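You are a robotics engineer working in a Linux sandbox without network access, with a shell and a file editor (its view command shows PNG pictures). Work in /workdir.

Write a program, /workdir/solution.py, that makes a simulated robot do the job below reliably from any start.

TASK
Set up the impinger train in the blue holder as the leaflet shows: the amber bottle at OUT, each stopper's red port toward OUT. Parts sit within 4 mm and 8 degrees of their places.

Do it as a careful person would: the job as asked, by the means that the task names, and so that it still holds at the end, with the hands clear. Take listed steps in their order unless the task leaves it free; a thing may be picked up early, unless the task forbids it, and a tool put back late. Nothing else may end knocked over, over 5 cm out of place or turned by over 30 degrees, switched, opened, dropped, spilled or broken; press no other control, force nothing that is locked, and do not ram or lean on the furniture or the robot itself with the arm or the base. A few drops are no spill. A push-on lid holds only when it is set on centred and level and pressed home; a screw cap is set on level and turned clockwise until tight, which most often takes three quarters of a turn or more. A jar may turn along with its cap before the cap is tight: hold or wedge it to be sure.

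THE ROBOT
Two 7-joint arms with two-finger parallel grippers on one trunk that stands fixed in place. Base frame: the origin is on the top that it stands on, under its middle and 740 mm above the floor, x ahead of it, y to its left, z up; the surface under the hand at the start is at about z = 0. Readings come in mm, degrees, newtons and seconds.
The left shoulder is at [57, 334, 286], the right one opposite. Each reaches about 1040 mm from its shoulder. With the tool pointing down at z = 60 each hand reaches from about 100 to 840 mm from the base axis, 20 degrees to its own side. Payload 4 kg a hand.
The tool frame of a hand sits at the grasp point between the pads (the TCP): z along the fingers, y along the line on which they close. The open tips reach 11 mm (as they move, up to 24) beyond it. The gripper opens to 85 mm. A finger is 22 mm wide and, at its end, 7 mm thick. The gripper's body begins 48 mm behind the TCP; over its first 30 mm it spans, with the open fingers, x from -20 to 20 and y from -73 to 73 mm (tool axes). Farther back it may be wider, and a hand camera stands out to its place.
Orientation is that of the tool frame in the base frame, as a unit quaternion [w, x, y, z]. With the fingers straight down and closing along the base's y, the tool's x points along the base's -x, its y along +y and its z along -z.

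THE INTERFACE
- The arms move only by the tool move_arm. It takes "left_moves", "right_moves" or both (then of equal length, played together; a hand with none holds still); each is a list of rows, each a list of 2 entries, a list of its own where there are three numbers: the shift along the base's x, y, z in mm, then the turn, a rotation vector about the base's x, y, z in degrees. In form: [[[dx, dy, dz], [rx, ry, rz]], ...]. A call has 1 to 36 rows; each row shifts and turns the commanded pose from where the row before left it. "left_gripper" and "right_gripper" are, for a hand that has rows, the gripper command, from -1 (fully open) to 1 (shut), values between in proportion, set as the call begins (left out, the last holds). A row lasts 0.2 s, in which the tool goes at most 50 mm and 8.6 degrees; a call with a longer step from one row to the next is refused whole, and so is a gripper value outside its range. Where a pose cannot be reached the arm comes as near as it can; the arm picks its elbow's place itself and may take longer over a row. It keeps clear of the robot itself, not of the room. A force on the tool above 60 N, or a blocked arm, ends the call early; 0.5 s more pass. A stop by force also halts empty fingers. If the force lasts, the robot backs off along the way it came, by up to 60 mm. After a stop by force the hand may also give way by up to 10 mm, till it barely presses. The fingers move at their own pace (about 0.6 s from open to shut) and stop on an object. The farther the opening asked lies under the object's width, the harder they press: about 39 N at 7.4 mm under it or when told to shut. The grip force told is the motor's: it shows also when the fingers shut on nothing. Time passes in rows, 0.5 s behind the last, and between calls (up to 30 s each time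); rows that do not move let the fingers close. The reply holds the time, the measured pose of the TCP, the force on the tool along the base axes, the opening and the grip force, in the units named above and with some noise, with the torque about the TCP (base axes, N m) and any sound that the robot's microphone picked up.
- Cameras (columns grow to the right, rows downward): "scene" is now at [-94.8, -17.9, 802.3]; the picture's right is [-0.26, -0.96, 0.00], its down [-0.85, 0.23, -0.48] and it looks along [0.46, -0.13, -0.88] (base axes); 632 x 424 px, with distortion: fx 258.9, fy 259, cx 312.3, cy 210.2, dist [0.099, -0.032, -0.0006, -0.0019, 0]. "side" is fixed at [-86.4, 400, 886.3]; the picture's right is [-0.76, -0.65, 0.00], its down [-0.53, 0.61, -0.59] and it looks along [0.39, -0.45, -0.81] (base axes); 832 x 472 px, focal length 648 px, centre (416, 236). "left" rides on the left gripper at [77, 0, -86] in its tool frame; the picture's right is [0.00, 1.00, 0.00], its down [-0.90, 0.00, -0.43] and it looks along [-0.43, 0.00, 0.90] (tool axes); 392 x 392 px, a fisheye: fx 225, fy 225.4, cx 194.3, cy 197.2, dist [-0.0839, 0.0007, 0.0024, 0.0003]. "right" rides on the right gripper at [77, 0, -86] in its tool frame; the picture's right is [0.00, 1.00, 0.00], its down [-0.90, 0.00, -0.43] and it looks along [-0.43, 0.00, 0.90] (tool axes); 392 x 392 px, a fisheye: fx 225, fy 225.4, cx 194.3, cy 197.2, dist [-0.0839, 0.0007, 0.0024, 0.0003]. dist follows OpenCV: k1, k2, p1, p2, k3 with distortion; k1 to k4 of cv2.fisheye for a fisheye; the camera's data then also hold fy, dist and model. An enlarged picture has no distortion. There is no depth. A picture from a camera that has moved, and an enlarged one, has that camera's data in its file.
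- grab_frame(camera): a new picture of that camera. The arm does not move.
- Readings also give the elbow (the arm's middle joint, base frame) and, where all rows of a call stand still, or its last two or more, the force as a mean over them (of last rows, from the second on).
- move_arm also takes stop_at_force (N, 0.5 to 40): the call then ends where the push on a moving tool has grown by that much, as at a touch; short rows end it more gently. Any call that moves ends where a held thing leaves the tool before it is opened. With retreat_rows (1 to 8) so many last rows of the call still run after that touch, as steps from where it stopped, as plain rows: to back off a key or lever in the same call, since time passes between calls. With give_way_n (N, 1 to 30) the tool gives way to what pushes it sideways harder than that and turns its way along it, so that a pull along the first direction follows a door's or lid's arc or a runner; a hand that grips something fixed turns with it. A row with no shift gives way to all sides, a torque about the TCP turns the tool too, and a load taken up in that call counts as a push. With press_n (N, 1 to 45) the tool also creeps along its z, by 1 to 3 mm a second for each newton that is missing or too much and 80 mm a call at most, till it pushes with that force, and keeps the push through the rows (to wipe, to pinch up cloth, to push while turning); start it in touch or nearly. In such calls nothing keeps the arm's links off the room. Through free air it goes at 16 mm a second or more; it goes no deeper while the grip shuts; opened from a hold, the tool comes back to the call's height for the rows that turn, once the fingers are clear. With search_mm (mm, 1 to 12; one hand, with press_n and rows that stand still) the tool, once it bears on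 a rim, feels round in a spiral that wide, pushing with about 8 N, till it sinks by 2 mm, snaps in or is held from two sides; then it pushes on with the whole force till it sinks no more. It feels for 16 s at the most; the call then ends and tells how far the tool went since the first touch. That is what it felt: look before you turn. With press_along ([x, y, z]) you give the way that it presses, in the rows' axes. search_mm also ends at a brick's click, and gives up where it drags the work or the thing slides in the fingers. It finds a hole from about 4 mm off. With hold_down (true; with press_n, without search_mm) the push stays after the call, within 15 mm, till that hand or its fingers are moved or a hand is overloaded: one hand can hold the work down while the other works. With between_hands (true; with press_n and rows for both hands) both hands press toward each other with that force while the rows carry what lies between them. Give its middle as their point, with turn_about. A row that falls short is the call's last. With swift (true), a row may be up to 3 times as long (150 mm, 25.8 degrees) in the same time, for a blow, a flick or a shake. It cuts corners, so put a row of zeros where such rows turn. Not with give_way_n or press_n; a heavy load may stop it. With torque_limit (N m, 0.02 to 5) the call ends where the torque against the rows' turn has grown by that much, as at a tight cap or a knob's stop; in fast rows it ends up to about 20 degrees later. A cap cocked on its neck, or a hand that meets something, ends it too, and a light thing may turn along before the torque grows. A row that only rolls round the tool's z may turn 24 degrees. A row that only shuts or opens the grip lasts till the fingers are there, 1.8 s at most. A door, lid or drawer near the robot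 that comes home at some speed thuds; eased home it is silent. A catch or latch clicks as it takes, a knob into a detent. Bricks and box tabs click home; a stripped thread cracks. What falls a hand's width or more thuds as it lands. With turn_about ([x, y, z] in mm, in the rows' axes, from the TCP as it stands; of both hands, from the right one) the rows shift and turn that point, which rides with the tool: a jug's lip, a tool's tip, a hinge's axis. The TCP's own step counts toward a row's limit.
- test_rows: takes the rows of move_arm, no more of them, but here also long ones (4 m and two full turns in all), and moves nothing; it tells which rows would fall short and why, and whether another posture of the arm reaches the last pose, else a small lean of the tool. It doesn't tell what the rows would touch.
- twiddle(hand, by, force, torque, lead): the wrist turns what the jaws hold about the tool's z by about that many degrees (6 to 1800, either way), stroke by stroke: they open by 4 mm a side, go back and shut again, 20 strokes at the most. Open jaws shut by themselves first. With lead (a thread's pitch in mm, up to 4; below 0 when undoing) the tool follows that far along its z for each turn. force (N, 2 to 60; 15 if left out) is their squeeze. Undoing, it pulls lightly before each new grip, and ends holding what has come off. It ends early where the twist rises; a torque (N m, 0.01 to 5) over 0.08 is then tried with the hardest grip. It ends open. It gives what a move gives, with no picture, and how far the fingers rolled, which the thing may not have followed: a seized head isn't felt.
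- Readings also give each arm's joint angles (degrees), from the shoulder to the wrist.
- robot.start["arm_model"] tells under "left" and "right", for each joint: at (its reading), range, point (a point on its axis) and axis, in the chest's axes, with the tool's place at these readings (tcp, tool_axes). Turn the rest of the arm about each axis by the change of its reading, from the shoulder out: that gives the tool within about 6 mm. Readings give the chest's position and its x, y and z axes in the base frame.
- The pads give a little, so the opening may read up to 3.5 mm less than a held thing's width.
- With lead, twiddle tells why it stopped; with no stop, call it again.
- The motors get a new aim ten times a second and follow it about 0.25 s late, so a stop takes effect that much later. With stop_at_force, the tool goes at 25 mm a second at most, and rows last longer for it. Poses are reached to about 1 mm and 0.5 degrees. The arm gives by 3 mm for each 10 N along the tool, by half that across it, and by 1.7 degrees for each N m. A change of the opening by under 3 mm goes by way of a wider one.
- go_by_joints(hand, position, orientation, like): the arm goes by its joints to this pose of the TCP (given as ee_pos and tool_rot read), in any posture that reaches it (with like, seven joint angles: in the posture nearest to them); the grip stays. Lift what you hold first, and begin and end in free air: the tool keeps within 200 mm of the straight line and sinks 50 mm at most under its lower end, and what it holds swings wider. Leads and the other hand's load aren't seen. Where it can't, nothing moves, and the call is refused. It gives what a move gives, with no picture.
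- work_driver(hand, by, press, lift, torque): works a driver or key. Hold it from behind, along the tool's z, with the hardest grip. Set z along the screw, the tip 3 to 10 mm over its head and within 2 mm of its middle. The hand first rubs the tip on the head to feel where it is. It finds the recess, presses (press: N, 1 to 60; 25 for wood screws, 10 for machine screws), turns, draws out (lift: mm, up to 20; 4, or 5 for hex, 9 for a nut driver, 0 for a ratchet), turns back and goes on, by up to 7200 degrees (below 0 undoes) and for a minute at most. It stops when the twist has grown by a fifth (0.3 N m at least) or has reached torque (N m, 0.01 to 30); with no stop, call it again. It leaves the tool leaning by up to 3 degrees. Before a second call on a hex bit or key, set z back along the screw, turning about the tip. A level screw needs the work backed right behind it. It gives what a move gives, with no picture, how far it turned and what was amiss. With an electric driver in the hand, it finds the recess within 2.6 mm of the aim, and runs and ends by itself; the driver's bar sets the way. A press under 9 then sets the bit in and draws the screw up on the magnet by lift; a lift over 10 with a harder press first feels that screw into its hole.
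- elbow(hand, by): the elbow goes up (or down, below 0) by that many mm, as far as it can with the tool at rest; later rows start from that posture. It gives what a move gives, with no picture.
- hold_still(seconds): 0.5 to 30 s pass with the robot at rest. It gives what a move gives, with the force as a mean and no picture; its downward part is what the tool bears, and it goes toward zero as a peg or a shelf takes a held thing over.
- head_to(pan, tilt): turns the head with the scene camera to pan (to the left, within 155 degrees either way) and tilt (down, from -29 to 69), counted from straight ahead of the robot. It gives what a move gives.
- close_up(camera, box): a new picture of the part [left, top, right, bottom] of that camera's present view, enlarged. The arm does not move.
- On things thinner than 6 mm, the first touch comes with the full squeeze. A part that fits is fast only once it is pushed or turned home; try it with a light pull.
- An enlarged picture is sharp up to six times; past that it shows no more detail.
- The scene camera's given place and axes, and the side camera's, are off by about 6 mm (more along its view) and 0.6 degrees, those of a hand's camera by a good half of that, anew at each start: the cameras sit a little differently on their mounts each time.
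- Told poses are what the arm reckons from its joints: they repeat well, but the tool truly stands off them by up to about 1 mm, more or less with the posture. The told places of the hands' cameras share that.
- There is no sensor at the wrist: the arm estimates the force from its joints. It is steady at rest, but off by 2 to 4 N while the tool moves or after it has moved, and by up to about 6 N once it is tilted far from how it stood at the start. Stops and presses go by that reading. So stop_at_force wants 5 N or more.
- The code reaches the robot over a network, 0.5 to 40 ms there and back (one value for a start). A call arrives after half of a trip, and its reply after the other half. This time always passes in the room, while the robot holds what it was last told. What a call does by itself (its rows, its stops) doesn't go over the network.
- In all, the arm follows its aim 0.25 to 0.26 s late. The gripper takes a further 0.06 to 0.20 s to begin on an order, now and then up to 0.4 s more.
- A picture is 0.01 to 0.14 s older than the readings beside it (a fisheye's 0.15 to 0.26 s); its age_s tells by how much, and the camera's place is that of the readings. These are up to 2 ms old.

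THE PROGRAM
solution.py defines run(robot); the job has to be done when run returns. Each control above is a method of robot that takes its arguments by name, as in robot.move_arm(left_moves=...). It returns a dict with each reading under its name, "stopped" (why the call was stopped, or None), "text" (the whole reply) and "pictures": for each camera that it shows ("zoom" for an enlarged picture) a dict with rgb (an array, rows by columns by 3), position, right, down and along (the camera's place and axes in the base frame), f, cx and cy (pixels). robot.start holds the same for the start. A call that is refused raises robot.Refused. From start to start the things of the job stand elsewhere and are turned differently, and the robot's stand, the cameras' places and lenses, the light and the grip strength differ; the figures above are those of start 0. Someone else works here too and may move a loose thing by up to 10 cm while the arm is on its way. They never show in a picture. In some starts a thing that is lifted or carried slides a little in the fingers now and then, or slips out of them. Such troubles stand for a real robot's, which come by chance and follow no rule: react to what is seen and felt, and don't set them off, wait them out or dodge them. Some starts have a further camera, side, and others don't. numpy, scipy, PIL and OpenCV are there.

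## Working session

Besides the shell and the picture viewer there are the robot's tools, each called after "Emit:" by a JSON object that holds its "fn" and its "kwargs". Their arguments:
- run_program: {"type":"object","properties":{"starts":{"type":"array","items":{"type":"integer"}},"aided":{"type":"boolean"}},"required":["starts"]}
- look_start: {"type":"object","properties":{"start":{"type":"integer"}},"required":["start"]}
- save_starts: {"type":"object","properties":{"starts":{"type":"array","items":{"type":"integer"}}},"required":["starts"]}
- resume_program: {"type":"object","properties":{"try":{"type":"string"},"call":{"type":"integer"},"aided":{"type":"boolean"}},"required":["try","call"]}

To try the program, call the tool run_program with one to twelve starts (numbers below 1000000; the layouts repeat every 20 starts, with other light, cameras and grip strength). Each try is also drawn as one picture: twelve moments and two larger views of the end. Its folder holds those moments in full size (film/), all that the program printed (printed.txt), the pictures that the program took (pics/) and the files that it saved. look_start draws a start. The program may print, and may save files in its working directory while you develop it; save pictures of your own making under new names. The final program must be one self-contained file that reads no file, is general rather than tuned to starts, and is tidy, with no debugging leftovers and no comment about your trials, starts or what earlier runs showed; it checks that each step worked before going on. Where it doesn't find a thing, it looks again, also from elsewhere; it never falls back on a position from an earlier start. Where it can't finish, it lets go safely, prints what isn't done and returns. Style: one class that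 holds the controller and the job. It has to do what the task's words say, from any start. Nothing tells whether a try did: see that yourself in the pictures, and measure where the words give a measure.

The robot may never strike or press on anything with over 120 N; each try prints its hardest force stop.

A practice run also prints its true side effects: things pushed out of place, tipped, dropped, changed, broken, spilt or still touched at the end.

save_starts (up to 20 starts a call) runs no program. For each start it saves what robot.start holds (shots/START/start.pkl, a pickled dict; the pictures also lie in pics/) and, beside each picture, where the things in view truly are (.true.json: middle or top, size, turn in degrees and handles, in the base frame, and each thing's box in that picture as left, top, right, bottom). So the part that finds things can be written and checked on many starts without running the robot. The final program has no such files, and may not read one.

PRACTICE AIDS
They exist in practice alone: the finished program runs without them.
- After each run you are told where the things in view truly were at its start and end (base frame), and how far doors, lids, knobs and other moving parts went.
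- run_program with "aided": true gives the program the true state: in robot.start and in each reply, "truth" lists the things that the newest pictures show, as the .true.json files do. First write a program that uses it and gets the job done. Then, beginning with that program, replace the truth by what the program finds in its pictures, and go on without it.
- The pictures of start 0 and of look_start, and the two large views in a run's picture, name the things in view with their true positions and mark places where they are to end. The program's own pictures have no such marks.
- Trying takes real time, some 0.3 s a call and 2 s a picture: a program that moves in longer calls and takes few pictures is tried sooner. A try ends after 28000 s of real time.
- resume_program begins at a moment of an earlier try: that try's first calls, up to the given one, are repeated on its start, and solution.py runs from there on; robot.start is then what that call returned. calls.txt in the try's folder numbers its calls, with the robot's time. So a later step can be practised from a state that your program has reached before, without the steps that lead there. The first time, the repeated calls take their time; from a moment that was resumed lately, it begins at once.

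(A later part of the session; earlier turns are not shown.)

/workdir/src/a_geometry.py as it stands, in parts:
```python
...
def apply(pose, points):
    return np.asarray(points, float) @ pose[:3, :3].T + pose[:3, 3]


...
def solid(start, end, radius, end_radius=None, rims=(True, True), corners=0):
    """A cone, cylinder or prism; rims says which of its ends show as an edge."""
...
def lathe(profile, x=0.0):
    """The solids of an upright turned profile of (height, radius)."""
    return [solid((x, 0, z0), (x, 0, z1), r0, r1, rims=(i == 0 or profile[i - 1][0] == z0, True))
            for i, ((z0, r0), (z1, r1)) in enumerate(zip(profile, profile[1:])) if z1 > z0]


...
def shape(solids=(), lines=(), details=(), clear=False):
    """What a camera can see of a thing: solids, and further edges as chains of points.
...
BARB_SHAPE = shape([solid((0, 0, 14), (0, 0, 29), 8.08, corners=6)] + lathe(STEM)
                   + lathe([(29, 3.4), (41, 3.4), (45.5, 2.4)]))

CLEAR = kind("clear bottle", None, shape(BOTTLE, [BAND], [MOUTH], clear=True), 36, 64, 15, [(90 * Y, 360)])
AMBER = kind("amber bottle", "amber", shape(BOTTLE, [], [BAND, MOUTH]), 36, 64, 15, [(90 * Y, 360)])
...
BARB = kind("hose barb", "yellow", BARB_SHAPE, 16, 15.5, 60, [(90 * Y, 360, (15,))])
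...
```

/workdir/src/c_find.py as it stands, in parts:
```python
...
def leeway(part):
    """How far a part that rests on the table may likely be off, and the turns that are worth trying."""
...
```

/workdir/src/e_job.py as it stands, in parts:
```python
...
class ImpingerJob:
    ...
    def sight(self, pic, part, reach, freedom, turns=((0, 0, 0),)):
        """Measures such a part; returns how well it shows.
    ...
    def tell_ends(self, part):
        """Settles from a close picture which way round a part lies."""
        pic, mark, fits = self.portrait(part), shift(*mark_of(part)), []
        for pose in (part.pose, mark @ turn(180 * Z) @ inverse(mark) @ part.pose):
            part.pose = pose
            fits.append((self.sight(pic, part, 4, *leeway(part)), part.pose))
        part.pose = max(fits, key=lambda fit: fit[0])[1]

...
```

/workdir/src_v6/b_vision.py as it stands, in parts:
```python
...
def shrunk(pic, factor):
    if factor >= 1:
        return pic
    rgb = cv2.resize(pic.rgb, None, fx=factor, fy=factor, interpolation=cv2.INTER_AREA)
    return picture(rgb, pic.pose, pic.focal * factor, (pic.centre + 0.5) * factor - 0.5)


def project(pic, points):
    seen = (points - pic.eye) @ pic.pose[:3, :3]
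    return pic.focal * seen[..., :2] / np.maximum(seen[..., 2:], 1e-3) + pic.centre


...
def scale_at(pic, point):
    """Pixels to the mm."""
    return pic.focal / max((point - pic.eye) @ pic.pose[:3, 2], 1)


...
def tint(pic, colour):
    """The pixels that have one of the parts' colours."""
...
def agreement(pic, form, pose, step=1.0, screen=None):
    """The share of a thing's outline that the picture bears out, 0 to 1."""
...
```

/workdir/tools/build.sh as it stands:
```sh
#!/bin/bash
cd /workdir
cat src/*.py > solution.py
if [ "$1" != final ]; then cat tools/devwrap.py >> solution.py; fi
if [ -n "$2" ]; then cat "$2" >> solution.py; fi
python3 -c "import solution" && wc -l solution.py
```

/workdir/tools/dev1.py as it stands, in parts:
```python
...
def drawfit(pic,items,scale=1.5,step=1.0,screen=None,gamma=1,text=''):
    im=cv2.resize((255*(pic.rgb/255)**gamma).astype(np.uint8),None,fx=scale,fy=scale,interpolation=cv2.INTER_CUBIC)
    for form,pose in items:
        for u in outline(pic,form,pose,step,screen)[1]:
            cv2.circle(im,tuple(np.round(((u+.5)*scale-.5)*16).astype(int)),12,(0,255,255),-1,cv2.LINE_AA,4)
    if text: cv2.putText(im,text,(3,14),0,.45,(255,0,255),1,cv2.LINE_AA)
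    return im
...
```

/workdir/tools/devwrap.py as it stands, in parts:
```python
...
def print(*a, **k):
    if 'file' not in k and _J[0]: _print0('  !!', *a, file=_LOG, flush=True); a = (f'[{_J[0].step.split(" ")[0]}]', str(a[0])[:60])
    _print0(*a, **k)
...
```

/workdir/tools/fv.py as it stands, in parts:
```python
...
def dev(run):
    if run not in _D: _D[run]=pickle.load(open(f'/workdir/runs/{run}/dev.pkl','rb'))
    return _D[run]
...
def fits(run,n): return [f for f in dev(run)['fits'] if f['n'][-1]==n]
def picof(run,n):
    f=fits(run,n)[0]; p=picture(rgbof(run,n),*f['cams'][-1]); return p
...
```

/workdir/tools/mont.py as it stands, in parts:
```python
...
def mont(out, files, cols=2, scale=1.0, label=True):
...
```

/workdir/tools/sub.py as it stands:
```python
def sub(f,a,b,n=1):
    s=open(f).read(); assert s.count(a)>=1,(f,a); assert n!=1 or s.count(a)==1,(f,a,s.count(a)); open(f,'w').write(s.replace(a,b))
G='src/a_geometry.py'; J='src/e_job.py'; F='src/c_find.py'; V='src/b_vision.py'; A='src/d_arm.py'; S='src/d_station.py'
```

View /workdir/tmp/a.png

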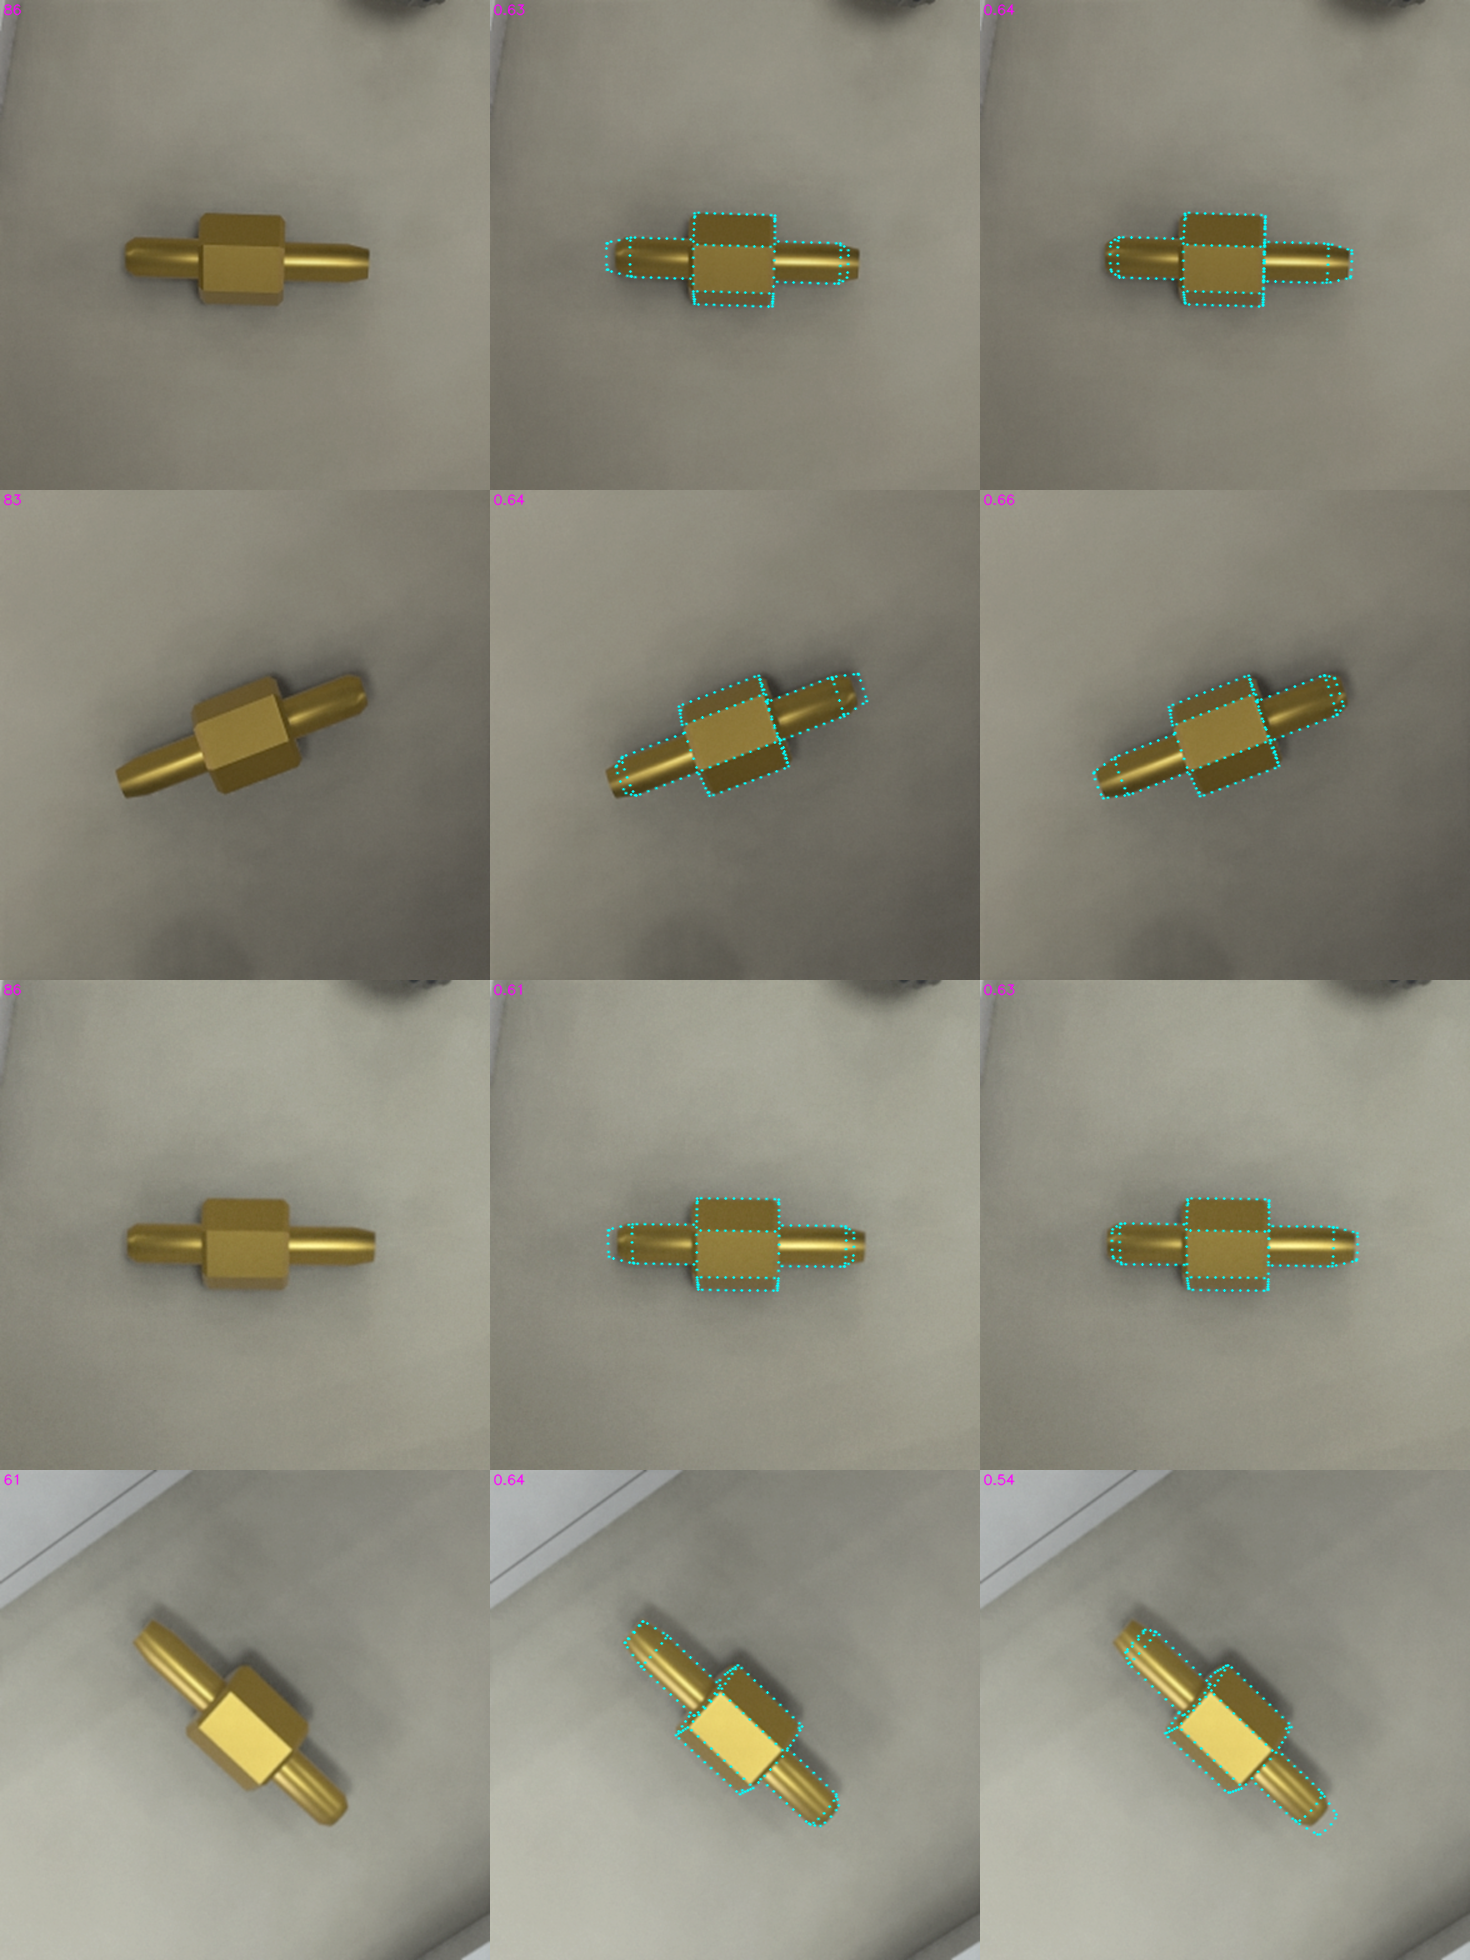

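```bash
cd /workdir && cat > tmp/q.py <<'EOF'
import sys
sys.argv=['x']
src=open('tools/fv.py').read().split("if __name__")[0]; exec(src)
TIPS=shape([solid(0*Z,1.5*Z,2.5,3.5,(True,False)),solid(41*Z,45.5*Z,3.4,2.4,(False,True))])
def fill(pic,pose):
    body=np.zeros(pic.rgb.shape[:2],np.uint8)
    for s in BARB.form.solids:
        cv2.fillConvexPoly(body,cv2.convexHull(project(pic,apply(pose,np.vstack(s.ends))).round().astype(np.int32)),1)
    return body>0
R=[]
for run in ['014_start94','014_start114','014_start134','014_start103','014_start83']:
    ns=sorted({f['n'][0] for f in dev(run)['fits'] if f['who']=='tell_ends'})
    for n in ns:
        pic=picof(run,n); F=sorted(fits(run,n),key=lambda f:-f['score']); sc=scale_at(pic,F[0]['pose'][:3,3])
        m=tint(pic,'yellow'); a,b=[fill(pic,f['pose']) for f in F]
        R.append([F[0]['score']-F[1]['score']]+[agreement(shrunk(pic,k/sc),TIPS,F[0]['pose'],.5)-agreement(shrunk(pic,k/sc),TIPS,F[1]['pose'],.5) for k in (1.5,2.2,3,5)]+[((a!=m)[a|b].sum()-(b!=m)[a|b].sum())/sc**2])
R=np.array(R); np.set_printoptions(precision=2); print(R.min(0),R.mean(0),R.std(0),R.max(0))
EOF
python3 tmp/q.py
```

```text
[  0.01   0.18   0.13   0.11   0.09 -28.56] [  0.07   0.46   0.46   0.44   0.38 -18.32] [0.03 0.14 0.13 0.13 0.13 5.1 ] [ 0.11  0.62  0.61  0.61  0.63 -7.53]
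```

```bash
cd /workdir && cat > tmp/e.py <<'EOF'
exec(open('tools/sub.py').read())
sub(G,'''                   + lathe([(29, 3.4), (41, 3.4), (45.5, 2.4)]))
''','''                   + lathe([(29, 3.4), (41, 3.4), (45.5, 2.4)]))
BARB_TIPS = shape([solid(0 * Z, 1.5 * Z, 2.5, 3.5, (True, False)), solid(41 * Z, 45.5 * Z, 3.4, 2.4, (False, True))])
''')
sub(J,'''            fits.append((self.sight(pic, part, 4, *leeway(part)), part.pose))
''','''            score = self.sight(pic, part, 4, *leeway(part))
            if part.kind is BARB:
                score += agreement(shrunk(pic, 0.4), BARB_TIPS, part.pose, 0.5)
            fits.append((score, part.pose))
''')
EOF
python3 tmp/e.py; awk 'length > 120 {print FILENAME": "FNR}' src/*; tools/build.sh; rm -f log.txt
cat > tools/chk.py <<'EOF'
# usage: chk.py RUNPREFIX : montage of the last barb pictures + trouble lines
import sys
pre=sys.argv[1]; sys.argv=['x']
exec(open('tools/fv.py').read().split("if __name__")[0])
ims=[]
for d in sorted(glob.glob(f'runs/{pre}_*'),key=lambda d:int(d.split('start')[1])):
    run=d.split('/')[1]; L=open(d+'/log.txt').read()
    print(run,'short',L.count('out of reach'),'meet',L.count('would meet'),'refused',L.count('REFUSED'),'trace',L.count('Traceback'),'setdown',L.count('set down'))
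    F=[f for f in dev(run)['fits'] if f['name']=='hose barb' and f['who'] in('check_grip',)]
    if F:
        f=F[-1]; ims.append(drawfit(picof(run,f['n'][0]),[],.8,1.5,None,.8,run[4:]+f" {f['score']:.2f}"))
mont('tmp/a.png',ims,6)
EOF
```

```text
1738 solution.py
```

Emit:
{"fn": "run_program", "kwargs": {"starts": [60,61,62,63,64,65,66,67,54,88,89,99], "aided": true}}

```text
start 60: the program ran to its end; ended at 836 s after 365 calls; force stops 0; side effects: none; picture: runs/015_start60/film.png
truly, at the start (base frame, mm): clear impinger bottle middle [170.0, 21.0, 50.0], turned -149.0 degrees; impinger stopper middle [450.0, 21.0, 20.0], turned -122.0 degrees; dip tube middle [285.0, 260.0, 64.0], turned 90.0 degrees; clear impinger bottle middle [260.0, 191.0, 50.0], turned -116.0 degrees; impinger stopper middle [371.0, 109.0, 20.0], turned 95.0 degrees; dip tube middle [325.0, 260.0, 64.0], turned 90.0 degrees; clear impinger bottle middle [256.0, 81.0, 50.0], turned 178.0 degrees; impinger stopper middle [237.0, -455.0, 20.0], turned -38.0 degrees; dip tube middle [365.0, 260.0, 64.0], turned 90.0 degrees; amber impinger bottle middle [399.0, 170.0, 50.0], turned 105.0 degrees; impinger stopper middle [347.0, -483.0, 20.0], turned -150.0 degrees; dip tube middle [405.0, 260.0, 64.0], turned 90.0 degrees; glass bend middle [385.0, -56.0, 20.0], turned 86.0 degrees; glass bend middle [430.0, -183.0, 20.0], turned -110.0 degrees; glass bend middle [450.0, -537.0, 20.0], turned -137.0 degrees; inlet filter middle [445.0, -62.0, 23.0], turned 58.0 degrees
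truly, at the end (base frame, mm): clear impinger bottle middle [315.0, -79.0, 56.0], turned -28.0 degrees; impinger stopper middle [316.0, -79.0, 114.0], turned -89.0 degrees; dip tube middle [316.0, -195.0, 76.0], turned 163.0 degrees; clear impinger bottle middle [315.0, -141.0, 56.0], turned -26.0 degrees; impinger stopper middle [315.0, -17.0, 114.0], turned -90.0 degrees; dip tube middle [315.0, -132.0, 76.0], turned 1.0 degrees; clear impinger bottle middle [315.0, -17.0, 56.0], turned -63.0 degrees; impinger stopper middle [315.0, -203.0, 114.0], turned -90.0 degrees; dip tube middle [316.0, -8.0, 76.0], turned 1.0 degrees; amber impinger bottle middle [315.0, -202.0, 56.0], turned -165.0 degrees; impinger stopper middle [315.0, -141.0, 114.0], turned -87.0 degrees; dip tube middle [316.0, -70.0, 76.0], turned -2.0 degrees; glass bend middle [316.0, -171.0, 142.0], turned 90.0 degrees; glass bend middle [316.0, -48.0, 142.0], turned -90.0 degrees; glass bend middle [316.0, -110.0, 142.0], turned -91.0 degrees; inlet filter middle [316.0, -7.0, 145.0], turned 163.0 degrees
[36] the train is set up

start 61: the program ran to its end; ended at 892 s after 376 calls; force stops 0; side effects: none; picture: runs/015_start61/film.png
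truly, at the start (base frame, mm): clear impinger bottle middle [175.0, -175.0, 50.0], turned -65.0 degrees; impinger stopper middle [393.0, -168.0, 20.0], turned 156.0 degrees; dip tube middle [285.0, 60.0, 64.0], turned 90.0 degrees; clear impinger bottle middle [68.0, -101.0, 50.0], turned -32.0 degrees; impinger stopper middle [511.0, -73.0, 20.0], turned -113.0 degrees; dip tube middle [325.0, 60.0, 64.0], turned 90.0 degrees; clear impinger bottle middle [264.0, -99.0, 50.0], turned -91.0 degrees; impinger stopper middle [159.0, -542.0, 20.0], turned -91.0 degrees; dip tube middle [365.0, 60.0, 64.0], turned 90.0 degrees; amber impinger bottle middle [212.0, -11.0, 50.0], turned -13.0 degrees; impinger stopper middle [360.0, -771.0, 20.0], turned 2.0 degrees; dip tube middle [405.0, 60.0, 64.0], turned 90.0 degrees; glass bend middle [146.0, -650.0, 20.0], turned -12.0 degrees; glass bend middle [410.0, -248.0, 20.0], turned 77.0 degrees; glass bend middle [203.0, -697.0, 20.0], turned -101.0 degrees; inlet filter middle [267.0, -354.0, 23.0], turned 110.0 degrees
truly, at the end (base frame, mm): clear impinger bottle middle [315.0, -279.0, 56.0], turned 39.0 degrees; impinger stopper middle [315.0, -217.0, 114.0], turned -91.0 degrees; dip tube middle [316.0, -209.0, 76.0], turned 0.0 degrees; clear impinger bottle middle [316.0, -341.0, 56.0], turned 103.0 degrees; impinger stopper middle [315.0, -279.0, 114.0], turned -89.0 degrees; dip tube middle [316.0, -333.0, 76.0], turned 179.0 degrees; clear impinger bottle middle [315.0, -217.0, 56.0], turned 10.0 degrees; impinger stopper middle [315.0, -403.0, 114.0], turned -88.0 degrees; dip tube middle [315.0, -271.0, 76.0], turned 180.0 degrees; amber impinger bottle middle [315.0, -403.0, 56.0], turned -29.0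 degrees; impinger stopper middle [316.0, -341.0, 114.0], turned -91.0 degrees; dip tube middle [315.0, -394.0, 76.0], turned 180.0 degrees; glass bend middle [315.0, -249.0, 142.0], turned -91.0 degrees; glass bend middle [316.0, -309.0, 142.0], turned 92.0 degrees; glass bend middle [315.0, -372.0, 142.0], turned -90.0 degrees; inlet filter middle [315.0, -209.0, 145.0], turned -130.0 degrees
[3] the amber bottle slid in the fingers
[7] the stopper is not where it was
[36] the train is set up

start 62: the program ran to its end; ended at 941 s after 394 calls; force stops 0; side effects: none; picture: runs/015_start62/film.png
truly, at the start (base frame, mm): clear impinger bottle middle [224.0, 392.0, 50.0], turned -155.0 degrees; impinger stopper middle [425.0, 294.0, 20.0], turned -175.0 degrees; dip tube middle [285.0, 460.0, 64.0], turned 90.0 degrees; clear impinger bottle middle [240.0, 301.0, 50.0], turned -144.0 degrees; impinger stopper middle [527.0, 402.0, 20.0], turned -159.0 degrees; dip tube middle [325.0, 460.0, 64.0], turned 90.0 degrees; clear impinger bottle middle [430.0, 206.0, 50.0], turned 115.0 degrees; impinger stopper middle [211.0, -242.0, 20.0], turned -124.0 degrees; dip tube middle [365.0, 460.0, 64.0], turned 90.0 degrees; amber impinger bottle middle [323.0, 327.0, 50.0], turned -48.0 degrees; impinger stopper middle [404.0, -347.0, 20.0], turned -145.0 degrees; dip tube middle [405.0, 460.0, 64.0], turned 90.0 degrees; glass bend middle [192.0, -346.0, 20.0], turned -79.0 degrees; glass bend middle [211.0, -157.0, 20.0], turned -114.0 degrees; glass bend middle [493.0, -166.0, 20.0], turned 144.0 degrees; inlet filter middle [245.0, 186.0, 23.0], turned 128.0 degrees
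truly, at the end (base frame, mm): clear impinger bottle middle [315.0, 60.0, 56.0], turned 116.0 degrees; impinger stopper middle [315.0, 182.0, 114.0], turned -91.0 degrees; dip tube middle [316.0, 130.0, 76.0], turned 0.0 degrees; clear impinger bottle middle [316.0, 121.0, 56.0], turned -40.0 degrees; impinger stopper middle [314.0, -3.0, 114.0], turned -90.0 degrees; dip tube middle [315.0, 191.0, 76.0], turned -2.0 degrees; clear impinger bottle middle [315.0, 183.0, 56.0], turned -139.0 degrees; impinger stopper middle [316.0, 121.0, 114.0], turned -93.0 degrees; dip tube middle [315.0, 6.0, 76.0], turned 1.0 degrees; amber impinger bottle middle [314.0, -3.0, 56.0], turned -79.0 degrees; impinger stopper middle [315.0, 59.0, 114.0], turned -91.0 degrees; dip tube middle [315.0, 67.0, 76.0], turned 0.0 degrees; glass bend middle [315.0, 28.0, 142.0], turned -89.0 degrees; glass bend middle [315.0, 151.0, 142.0], turned -88.0 degrees; glass bend middle [315.0, 90.0, 142.0], turned 90.0 degrees; inlet filter middle [314.0, 192.0, 145.0], turned -129.0 degrees
[5] the stopper left the fingers
[14] the glass bend slid in the fingers
[36] the train is set up

start 63: the program ran to its end; ended at 839 s after 377 calls; force stops 0; side effects: none; picture: runs/015_start63/film.png
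truly, at the start (base frame, mm): clear impinger bottle middle [157.0, -355.0, 50.0], turned 135.0 degrees; impinger stopper middle [444.0, -279.0, 20.0], turned -175.0 degrees; dip tube middle [285.0, -40.0, 64.0], turned 90.0 degrees; clear impinger bottle middle [241.0, -97.0, 50.0], turned -123.0 degrees; impinger stopper middle [438.0, -171.0, 20.0], turned -42.0 degrees; dip tube middle [325.0, -40.0, 64.0], turned 90.0 degrees; clear impinger bottle middle [381.0, -261.0, 50.0], turned 179.0 degrees; impinger stopper middle [341.0, -727.0, 20.0], turned -133.0 degrees; dip tube middle [365.0, -40.0, 64.0], turned 90.0 degrees; amber impinger bottle middle [371.0, -188.0, 50.0], turned 100.0 degrees; impinger stopper middle [471.0, -844.0, 20.0], turned -125.0 degrees; dip tube middle [405.0, -40.0, 64.0], turned 90.0 degrees; glass bend middle [125.0, -573.0, 20.0], turned 13.0 degrees; glass bend middle [413.0, -545.0, 20.0], turned -125.0 degrees; glass bend middle [399.0, -820.0, 20.0], turned 73.0 degrees; inlet filter middle [93.0, -811.0, 23.0], turned 168.0 degrees
truly, at the end (base frame, mm): clear impinger bottle middle [316.0, -441.0, 56.0], turned 75.0 degrees; impinger stopper middle [315.0, -318.0, 114.0], turned -91.0 degrees; dip tube middle [316.0, -309.0, 76.0], turned 15.0 degrees; clear impinger bottle middle [315.0, -317.0, 56.0], turned 176.0 degrees; impinger stopper middle [315.0, -380.0, 114.0], turned -90.0 degrees; dip tube middle [315.0, -372.0, 76.0], turned 30.0 degrees; clear impinger bottle middle [315.0, -380.0, 56.0], turned 14.0 degrees; impinger stopper middle [316.0, -441.0, 114.0], turned -90.0 degrees; dip tube middle [316.0, -433.0, 76.0], turned -60.0 degrees; amber impinger bottle middle [315.0, -503.0, 56.0], turned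 70.0 degrees; impinger stopper middle [315.0, -504.0, 114.0], turned -88.0 degrees; dip tube middle [315.0, -495.0, 76.0], turned -180.0 degrees; glass bend middle [315.0, -472.0, 142.0], turned 89.0 degrees; glass bend middle [315.0, -349.0, 142.0], turned -89.0 degrees; glass bend middle [316.0, -411.0, 142.0], turned -89.0 degrees; inlet filter middle [316.0, -309.0, 145.0], turned -86.0 degrees
[36] the train is set up

start 64: the program ran to its end; ended at 836 s after 359 calls; force stops 0; side effects: none; picture: runs/015_start64/film.png
truly, at the start (base frame, mm): clear impinger bottle middle [239.0, 185.0, 50.0], turned 97.0 degrees; impinger stopper middle [368.0, 254.0, 20.0], turned -65.0 degrees; dip tube middle [285.0, 460.0, 64.0], turned 90.0 degrees; clear impinger bottle middle [152.0, 348.0, 50.0], turned 149.0 degrees; impinger stopper middle [446.0, 351.0, 20.0], turned 56.0 degrees; dip tube middle [325.0, 460.0, 64.0], turned 90.0 degrees; clear impinger bottle middle [443.0, 141.0, 50.0], turned 74.0 degrees; impinger stopper middle [307.0, -273.0, 20.0], turned 0.0 degrees; dip tube middle [365.0, 460.0, 64.0], turned 90.0 degrees; amber impinger bottle middle [270.0, 319.0, 50.0], turned -63.0 degrees; impinger stopper middle [354.0, -217.0, 20.0], turned 100.0 degrees; dip tube middle [405.0, 460.0, 64.0], turned 90.0 degrees; glass bend middle [136.0, 127.0, 20.0], turned -81.0 degrees; glass bend middle [112.0, -74.0, 20.0], turned 6.0 degrees; glass bend middle [129.0, -195.0, 20.0], turned 177.0 degrees; inlet filter middle [471.0, 35.0, 23.0], turned 118.0 degrees
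truly, at the end (base frame, mm): clear impinger bottle middle [315.0, 121.0, 56.0], turned 66.0 degrees; impinger stopper middle [315.0, 121.0, 114.0], turned -91.0 degrees; dip tube middle [315.0, 6.0, 76.0], turned 0.0 degrees; clear impinger bottle middle [315.0, 59.0, 56.0], turned 62.0 degrees; impinger stopper middle [316.0, 183.0, 114.0], turned -91.0 degrees; dip tube middle [317.0, 191.0, 76.0], turned 0.0 degrees; clear impinger bottle middle [315.0, 183.0, 56.0], turned 179.0 degrees; impinger stopper middle [315.0, 59.0, 114.0], turned -90.0 degrees; dip tube middle [316.0, 129.0, 76.0], turned 0.0 degrees; amber impinger bottle middle [315.0, -3.0, 56.0], turned 42.0 degrees; impinger stopper middle [316.0, -3.0, 114.0], turned -90.0 degrees; dip tube middle [316.0, 68.0, 76.0], turned -2.0 degrees; glass bend middle [316.0, 91.0, 142.0], turned 91.0 degrees; glass bend middle [315.0, 29.0, 142.0], turned 90.0 degrees; glass bend middle [316.0, 151.0, 142.0], turned -90.0 degrees; inlet filter middle [316.0, 191.0, 145.0], turned -136.0 degrees
[14] the glass bend slid in the fingers
[36] the train is set up

start 65: the program ran to its end; ended at 942 s after 397 calls; force stops 0; side effects: none; picture: runs/015_start65/film.png
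truly, at the start (base frame, mm): clear impinger bottle middle [82.0, -82.0, 50.0], turned -20.0 degrees; impinger stopper middle [340.0, -13.0, 20.0], turned 2.0 degrees; dip tube middle [285.0, 160.0, 64.0], turned 90.0 degrees; clear impinger bottle middle [191.0, 104.0, 50.0], turned 7.0 degrees; impinger stopper middle [419.0, 13.0, 20.0], turned -4.0 degrees; dip tube middle [325.0, 160.0, 64.0], turned 90.0 degrees; clear impinger bottle middle [205.0, -33.0, 50.0], turned -2.0 degrees; impinger stopper middle [117.0, -440.0, 20.0], turned 38.0 degrees; dip tube middle [365.0, 160.0, 64.0], turned 90.0 degrees; amber impinger bottle middle [283.0, 73.0, 50.0], turned -67.0 degrees; impinger stopper middle [476.0, -539.0, 20.0], turned 83.0 degrees; dip tube middle [405.0, 160.0, 64.0], turned 90.0 degrees; glass bend middle [121.0, -626.0, 20.0], turned -119.0 degrees; glass bend middle [158.0, -351.0, 20.0], turned -11.0 degrees; glass bend middle [253.0, -270.0, 5.0], turned 160.0 degrees; inlet filter middle [238.0, -152.0, 23.0], turned -77.0 degrees
truly, at the end (base frame, mm): clear impinger bottle middle [315.0, -241.0, 56.0], turned -50.0 degrees; impinger stopper middle [316.0, -117.0, 114.0], turned -91.0 degrees; dip tube middle [316.0, -110.0, 76.0], turned 13.0 degrees; clear impinger bottle middle [315.0, -179.0, 56.0], turned 128.0 degrees; impinger stopper middle [315.0, -180.0, 114.0], turned -91.0 degrees; dip tube middle [315.0, -171.0, 76.0], turned 166.0 degrees; clear impinger bottle middle [315.0, -117.0, 56.0], turned -123.0 degrees; impinger stopper middle [316.0, -302.0, 114.0], turned -89.0 degrees; dip tube middle [315.0, -233.0, 76.0], turned 30.0 degrees; amber impinger bottle middle [315.0, -303.0, 56.0], turned 38.0 degrees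; impinger stopper middle [315.0, -241.0, 114.0], turned -90.0 degrees; dip tube middle [316.0, -294.0, 76.0], turned 179.0 degrees; glass bend middle [315.0, -149.0, 142.0], turned -91.0 degrees; glass bend middle [315.0, -210.0, 142.0], turned 91.0 degrees; glass bend middle [315.0, -272.0, 142.0], turned -89.0 degrees; inlet filter middle [316.0, -110.0, 145.0], turned 44.0 degrees
[36] the train is set up

start 66: the program ran to its end; ended at 885 s after 378 calls; force stops 0; side effects: none; picture: runs/015_start66/film.png
truly, at the start (base frame, mm): clear impinger bottle middle [207.0, 28.0, 50.0], turned 166.0 degrees; impinger stopper middle [400.0, 168.0, 20.0], turned -121.0 degrees; dip tube middle [285.0, 260.0, 64.0], turned 90.0 degrees; clear impinger bottle middle [119.0, 171.0, 50.0], turned -109.0 degrees; impinger stopper middle [549.0, 178.0, 20.0], turned -94.0 degrees; dip tube middle [325.0, 260.0, 64.0], turned 90.0 degrees; clear impinger bottle middle [382.0, 100.0, 50.0], turned 2.0 degrees; impinger stopper middle [201.0, -446.0, 20.0], turned 81.0 degrees; dip tube middle [365.0, 260.0, 64.0], turned 90.0 degrees; amber impinger bottle middle [189.0, 177.0, 50.0], turned -93.0 degrees; impinger stopper middle [378.0, -480.0, 20.0], turned -41.0 degrees; dip tube middle [405.0, 260.0, 64.0], turned 90.0 degrees; glass bend middle [439.0, -399.0, 20.0], turned -7.0 degrees; glass bend middle [159.0, -335.0, 20.0], turned 63.0 degrees; glass bend middle [387.0, -39.0, 20.0], turned 116.0 degrees; inlet filter middle [188.0, -149.0, 23.0], turned -167.0 degrees
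truly, at the end (base frame, mm): clear impinger bottle middle [316.0, -17.0, 56.0], turned -74.0 degrees; impinger stopper middle [315.0, -79.0, 114.0], turned -90.0 degrees; dip tube middle [316.0, -132.0, 76.0], turned -1.0 degrees; clear impinger bottle middle [316.0, -141.0, 56.0], turned 14.0 degrees; impinger stopper middle [316.0, -141.0, 114.0], turned -89.0 degrees; dip tube middle [317.0, -195.0, 76.0], turned 0.0 degrees; clear impinger bottle middle [315.0, -79.0, 56.0], turned 125.0 degrees; impinger stopper middle [316.0, -204.0, 114.0], turned -91.0 degrees; dip tube middle [316.0, -8.0, 76.0], turned 0.0 degrees; amber impinger bottle middle [315.0, -203.0, 56.0], turned 27.0 degrees; impinger stopper middle [316.0, -16.0, 114.0], turned -90.0 degrees; dip tube middle [315.0, -70.0, 76.0], turned 0.0 degrees; glass bend middle [315.0, -47.0, 142.0], turned 89.0 degrees; glass bend middle [316.0, -171.0, 142.0], turned 91.0 degrees; glass bend middle [316.0, -109.0, 142.0], turned 91.0 degrees; inlet filter middle [316.0, -8.0, 145.0], turned -62.0 degrees
[12] the glass bend slid in the fingers
[12] the glass bend slid in the fingers
[13] the glass bend does not go in
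[13] the glass bend slid in the fingers
[36] the train is set up

start 67: the program ran to its end; ended at 834 s after 366 calls; force stops 0; side effects: none; picture: runs/015_start67/film.png
truly, at the start (base frame, mm): clear impinger bottle middle [174.0, 151.0, 50.0], turned -161.0 degrees; impinger stopper middle [396.0, 47.0, 20.0], turned -92.0 degrees; dip tube middle [285.0, 260.0, 64.0], turned 90.0 degrees; clear impinger bottle middle [148.0, 260.0, 50.0], turned 96.0 degrees; impinger stopper middle [370.0, 180.0, 20.0], turned -110.0 degrees; dip tube middle [325.0, 260.0, 64.0], turned 90.0 degrees; clear impinger bottle middle [236.0, -3.0, 50.0], turned -132.0 degrees; impinger stopper middle [221.0, -466.0, 20.0], turned 19.0 degrees; dip tube middle [365.0, 260.0, 64.0], turned 90.0 degrees; amber impinger bottle middle [265.0, 126.0, 50.0], turned -89.0 degrees; impinger stopper middle [431.0, -516.0, 20.0], turned 175.0 degrees; dip tube middle [405.0, 260.0, 64.0], turned 90.0 degrees; glass bend middle [569.0, -374.0, 20.0], turned 37.0 degrees; glass bend middle [152.0, -395.0, 20.0], turned 49.0 degrees; glass bend middle [231.0, -107.0, 20.0], turned 164.0 degrees; inlet filter middle [461.0, -90.0, 23.0], turned 38.0 degrees
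truly, at the end (base frame, mm): clear impinger bottle middle [316.0, -79.0, 56.0], turned -41.0 degrees; impinger stopper middle [315.0, -79.0, 114.0], turned -89.0 degrees; dip tube middle [316.0, -194.0, 76.0], turned 180.0 degrees; clear impinger bottle middle [315.0, -141.0, 56.0], turned 81.0 degrees; impinger stopper middle [315.0, -141.0, 114.0], turned -89.0 degrees; dip tube middle [315.0, -133.0, 76.0], turned 0.0 degrees; clear impinger bottle middle [316.0, -16.0, 56.0], turned -14.0 degrees; impinger stopper middle [316.0, -203.0, 114.0], turned -90.0 degrees; dip tube middle [317.0, -8.0, 76.0], turned -1.0 degrees; amber impinger bottle middle [315.0, -203.0, 56.0], turned 31.0 degrees; impinger stopper middle [316.0, -16.0, 114.0], turned -92.0 degrees; dip tube middle [315.0, -70.0, 76.0], turned 18.0 degrees; glass bend middle [315.0, -47.0, 142.0], turned 90.0 degrees; glass bend middle [316.0, -171.0, 142.0], turned 91.0 degrees; glass bend middle [315.0, -110.0, 142.0], turned -90.0 degrees; inlet filter middle [317.0, -8.0, 145.0], turned 68.0 degrees
[36] the train is set up

start 54: the program ran to its end; ended at 1010 s after 408 calls; force stops 0; side effects: none; picture: runs/015_start54/film.png
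truly, at the start (base frame, mm): clear impinger bottle middle [133.0, -75.0, 50.0], turned -112.0 degrees; impinger stopper middle [343.0, -21.0, 20.0], turned 55.0 degrees; dip tube middle [235.0, 310.0, 64.0], turned 90.0 degrees; clear impinger bottle middle [123.0, 149.0, 50.0], turned 37.0 degrees; impinger stopper middle [431.0, 131.0, 20.0], turned -140.0 degrees; dip tube middle [275.0, 310.0, 64.0], turned 90.0 degrees; clear impinger bottle middle [296.0, 84.0, 50.0], turned -167.0 degrees; impinger stopper middle [226.0, -493.0, 20.0], turned -134.0 degrees; dip tube middle [315.0, 310.0, 64.0], turned 90.0 degrees; amber impinger bottle middle [289.0, 211.0, 50.0], turned -125.0 degrees; impinger stopper middle [310.0, -488.0, 20.0], turned -166.0 degrees; dip tube middle [355.0, 310.0, 64.0], turned 90.0 degrees; glass bend middle [68.0, -108.0, 20.0], turned -101.0 degrees; glass bend middle [177.0, -380.0, 20.0], turned 82.0 degrees; glass bend middle [314.0, -421.0, 20.0], turned 9.0 degrees; inlet filter middle [327.0, -182.0, 23.0], turned -43.0 degrees
truly, at the end (base frame, mm): clear impinger bottle middle [265.0, -29.0, 56.0], turned -112.0 degrees; impinger stopper middle [265.0, -29.0, 114.0], turned -92.0 degrees; dip tube middle [265.0, -83.0, 76.0], turned 0.0 degrees; clear impinger bottle middle [265.0, -91.0, 56.0], turned 93.0 degrees; impinger stopper middle [265.0, 33.0, 114.0], turned -89.0 degrees; dip tube middle [265.0, -20.0, 76.0], turned 0.0 degrees; clear impinger bottle middle [265.0, 33.0, 56.0], turned -46.0 degrees; impinger stopper middle [265.0, -153.0, 114.0], turned -90.0 degrees; dip tube middle [266.0, -144.0, 76.0], turned 1.0 degrees; amber impinger bottle middle [265.0, -153.0, 56.0], turned 160.0 degrees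; impinger stopper middle [266.0, -91.0, 114.0], turned -90.0 degrees; dip tube middle [265.0, 42.0, 76.0], turned 0.0 degrees; glass bend middle [265.0, -60.0, 142.0], turned -88.0 degrees; glass bend middle [266.0, -121.0, 142.0], turned 89.0 degrees; glass bend middle [265.0, 2.0, 142.0], turned -90.0 degrees; inlet filter middle [265.0, 42.0, 145.0], turned 48.0 degrees
[2] the clear bottle left the fingers
[5] the stopper is not where it was
[36] the train is set up

start 88: the program ran to its end; ended at 910 s after 391 calls; force stops 0; side effects: none; picture: runs/015_start88/film.png
truly, at the start (base frame, mm): clear impinger bottle middle [186.0, 49.0, 50.0], turned 56.0 degrees; impinger stopper middle [310.0, 227.0, 20.0], turned 57.0 degrees; dip tube middle [235.0, 410.0, 64.0], turned 90.0 degrees; clear impinger bottle middle [163.0, 323.0, 50.0], turned 77.0 degrees; impinger stopper middle [478.0, 343.0, 20.0], turned -173.0 degrees; dip tube middle [275.0, 410.0, 64.0], turned 90.0 degrees; clear impinger bottle middle [213.0, 224.0, 50.0], turned -13.0 degrees; impinger stopper middle [302.0, -316.0, 20.0], turned -159.0 degrees; dip tube middle [315.0, 410.0, 64.0], turned 90.0 degrees; amber impinger bottle middle [230.0, 321.0, 50.0], turned -103.0 degrees; impinger stopper middle [221.0, -400.0, 20.0], turned 149.0 degrees; dip tube middle [355.0, 410.0, 64.0], turned 90.0 degrees; glass bend middle [116.0, -43.0, 20.0], turned -42.0 degrees; glass bend middle [192.0, -341.0, 20.0], turned 176.0 degrees; glass bend middle [385.0, -41.0, 20.0], turned -38.0 degrees; inlet filter middle [183.0, -271.0, 23.0], turned 18.0 degrees
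truly, at the end (base frame, mm): clear impinger bottle middle [265.0, 133.0, 56.0], turned 176.0 degrees; impinger stopper middle [265.0, 70.0, 114.0], turned -90.0 degrees; dip tube middle [266.0, -45.0, 76.0], turned -30.0 degrees; clear impinger bottle middle [265.0, 9.0, 56.0], turned 1.0 degrees; impinger stopper middle [266.0, 132.0, 114.0], turned -91.0 degrees; dip tube middle [266.0, 17.0, 76.0], turned -13.0 degrees; clear impinger bottle middle [264.0, 70.0, 56.0], turned 105.0 degrees; impinger stopper middle [266.0, 8.0, 114.0], turned -90.0 degrees; dip tube middle [265.0, 79.0, 76.0], turned 1.0 degrees; amber impinger bottle middle [266.0, -54.0, 56.0], turned -13.0 degrees; impinger stopper middle [266.0, -53.0, 114.0], turned -91.0 degrees; dip tube middle [266.0, 141.0, 76.0], turned -1.0 degrees; glass bend middle [266.0, -23.0, 142.0], turned -90.0 degrees; glass bend middle [266.0, 40.0, 142.0], turned 91.0 degrees; glass bend middle [265.0, 101.0, 142.0], turned -91.0 degrees; inlet filter middle [266.0, 140.0, 145.0], turned -87.0 degrees
[1] the clear bottle slid in the fingers
[12] the glass bend slid in the fingers
[13] the glass bend slid in the fingers
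[16] the hose barb left the fingers
[36] the train is set up

start 89: the program ran to its end; ended at 869 s after 362 calls; force stops 0; side effects: none; picture: runs/015_start89/film.png
truly, at the start (base frame, mm): clear impinger bottle middle [194.0, 182.0, 50.0], turned 46.0 degrees; impinger stopper middle [459.0, 124.0, 20.0], turned 169.0 degrees; dip tube middle [285.0, 460.0, 64.0], turned 90.0 degrees; clear impinger bottle middle [115.0, 218.0, 50.0], turned -117.0 degrees; impinger stopper middle [424.0, 352.0, 20.0], turned -133.0 degrees; dip tube middle [325.0, 460.0, 64.0], turned 90.0 degrees; clear impinger bottle middle [372.0, 194.0, 50.0], turned 56.0 degrees; impinger stopper middle [141.0, -218.0, 20.0], turned 90.0 degrees; dip tube middle [365.0, 460.0, 64.0], turned 90.0 degrees; amber impinger bottle middle [415.0, 275.0, 50.0], turned -59.0 degrees; impinger stopper middle [330.0, -265.0, 20.0], turned 105.0 degrees; dip tube middle [405.0, 460.0, 64.0], turned 90.0 degrees; glass bend middle [484.0, -209.0, 20.0], turned -88.0 degrees; glass bend middle [456.0, 19.0, 20.0], turned 34.0 degrees; glass bend middle [448.0, -56.0, 20.0], turned 168.0 degrees; inlet filter middle [387.0, 32.0, 23.0], turned 39.0 degrees
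truly, at the end (base frame, mm): clear impinger bottle middle [315.0, 121.0, 56.0], turned 165.0 degrees; impinger stopper middle [315.0, 120.0, 114.0], turned -93.0 degrees; dip tube middle [315.0, 5.0, 76.0], turned -179.0 degrees; clear impinger bottle middle [315.0, 59.0, 56.0], turned -105.0 degrees; impinger stopper middle [314.0, 182.0, 114.0], turned -92.0 degrees; dip tube middle [314.0, 190.0, 76.0], turned -1.0 degrees; clear impinger bottle middle [315.0, 183.0, 56.0], turned 161.0 degrees; impinger stopper middle [315.0, -4.0, 114.0], turned -89.0 degrees; dip tube middle [316.0, 67.0, 76.0], turned 0.0 degrees; amber impinger bottle middle [315.0, -3.0, 56.0], turned 151.0 degrees; impinger stopper middle [315.0, 59.0, 114.0], turned -93.0 degrees; dip tube middle [315.0, 128.0, 76.0], turned -1.0 degrees; glass bend middle [315.0, 28.0, 142.0], turned -89.0 degrees; glass bend middle [315.0, 152.0, 142.0], turned 92.0 degrees; glass bend middle [315.0, 90.0, 142.0], turned 92.0 degrees; inlet filter middle [315.0, 190.0, 145.0], turned -6.0 degrees
[36] the train is set up

start 99: the program ran to its end; ended at 1060 s after 439 calls; force stops 0; side effects: none; picture: runs/015_start99/film.png
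truly, at the start (base frame, mm): clear impinger bottle middle [117.0, -3.0, 50.0], turned -88.0 degrees; impinger stopper middle [433.0, -55.0, 20.0], turned -116.0 degrees; dip tube middle [285.0, 360.0, 64.0], turned 90.0 degrees; clear impinger bottle middle [125.0, 174.0, 50.0], turned -134.0 degrees; impinger stopper middle [455.0, 244.0, 20.0], turned 130.0 degrees; dip tube middle [325.0, 360.0, 64.0], turned 90.0 degrees; clear impinger bottle middle [409.0, 148.0, 50.0], turned -168.0 degrees; impinger stopper middle [160.0, -321.0, 20.0], turned 77.0 degrees; dip tube middle [365.0, 360.0, 64.0], turned 90.0 degrees; amber impinger bottle middle [282.0, 178.0, 50.0], turned 147.0 degrees; impinger stopper middle [199.0, -255.0, 20.0], turned -164.0 degrees; dip tube middle [405.0, 360.0, 64.0], turned 90.0 degrees; glass bend middle [380.0, -330.0, 20.0], turned 7.0 degrees; glass bend middle [363.0, -109.0, 20.0], turned 72.0 degrees; glass bend middle [483.0, -389.0, 20.0], turned -132.0 degrees; inlet filter middle [414.0, -179.0, 11.0], turned 90.0 degrees
truly, at the end (base frame, mm): clear impinger bottle middle [316.0, -40.0, 56.0], turned -164.0 degrees; impinger stopper middle [315.0, 83.0, 114.0], turned -92.0 degrees; dip tube middle [316.0, -95.0, 76.0], turned 0.0 degrees; clear impinger bottle middle [316.0, 22.0, 56.0], turned -16.0 degrees; impinger stopper middle [316.0, 21.0, 114.0], turned -89.0 degrees; dip tube middle [315.0, 91.0, 76.0], turned 1.0 degrees; clear impinger bottle middle [315.0, 83.0, 56.0], turned -65.0 degrees; impinger stopper middle [315.0, -104.0, 114.0], turned -90.0 degrees; dip tube middle [316.0, -32.0, 76.0], turned 13.0 degrees; amber impinger bottle middle [315.0, -103.0, 56.0], turned 146.0 degrees; impinger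 stopper middle [315.0, -41.0, 114.0], turned -88.0 degrees; dip tube middle [316.0, 30.0, 76.0], turned 5.0 degrees; glass bend middle [315.0, 51.0, 142.0], turned -88.0 degrees; glass bend middle [316.0, -72.0, 142.0], turned -90.0 degrees; glass bend middle [316.0, -9.0, 142.0], turned 89.0 degrees; inlet filter middle [316.0, 91.0, 145.0], turned -101.0 degrees
[13] the glass bend slid in the fingers
[13] the glass bend does not go in
[13] the glass bend does not go in
[13] the glass bend does not go in
[15] the inlet filter does not go in
[36] the train is set up
```

```bash
cd /workdir; python3 tools/chk.py 015
```

```text
015_start54 short 0 meet 0 refused 0 trace 0 setdown 1
015_start60 short 0 meet 0 refused 0 trace 0 setdown 0
015_start61 short 0 meet 0 refused 0 trace 0 setdown 0
015_start62 short 0 meet 0 refused 0 trace 0 setdown 0
015_start63 short 0 meet 0 refused 0 trace 0 setdown 1
015_start64 short 0 meet 0 refused 0 trace 0 setdown 0
015_start65 short 0 meet 0 refused 0 trace 0 setdown 2
015_start66 short 0 meet 0 refused 0 trace 0 setdown 0
015_start67 short 0 meet 0 refused 0 trace 0 setdown 0
015_start88 short 0 meet 0 refused 0 trace 0 setdown 0
015_start89 short 0 meet 0 refused 0 trace 0 setdown 0
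015_start99 short 0 meet 0 refused 0 trace 0 setdown 3
```

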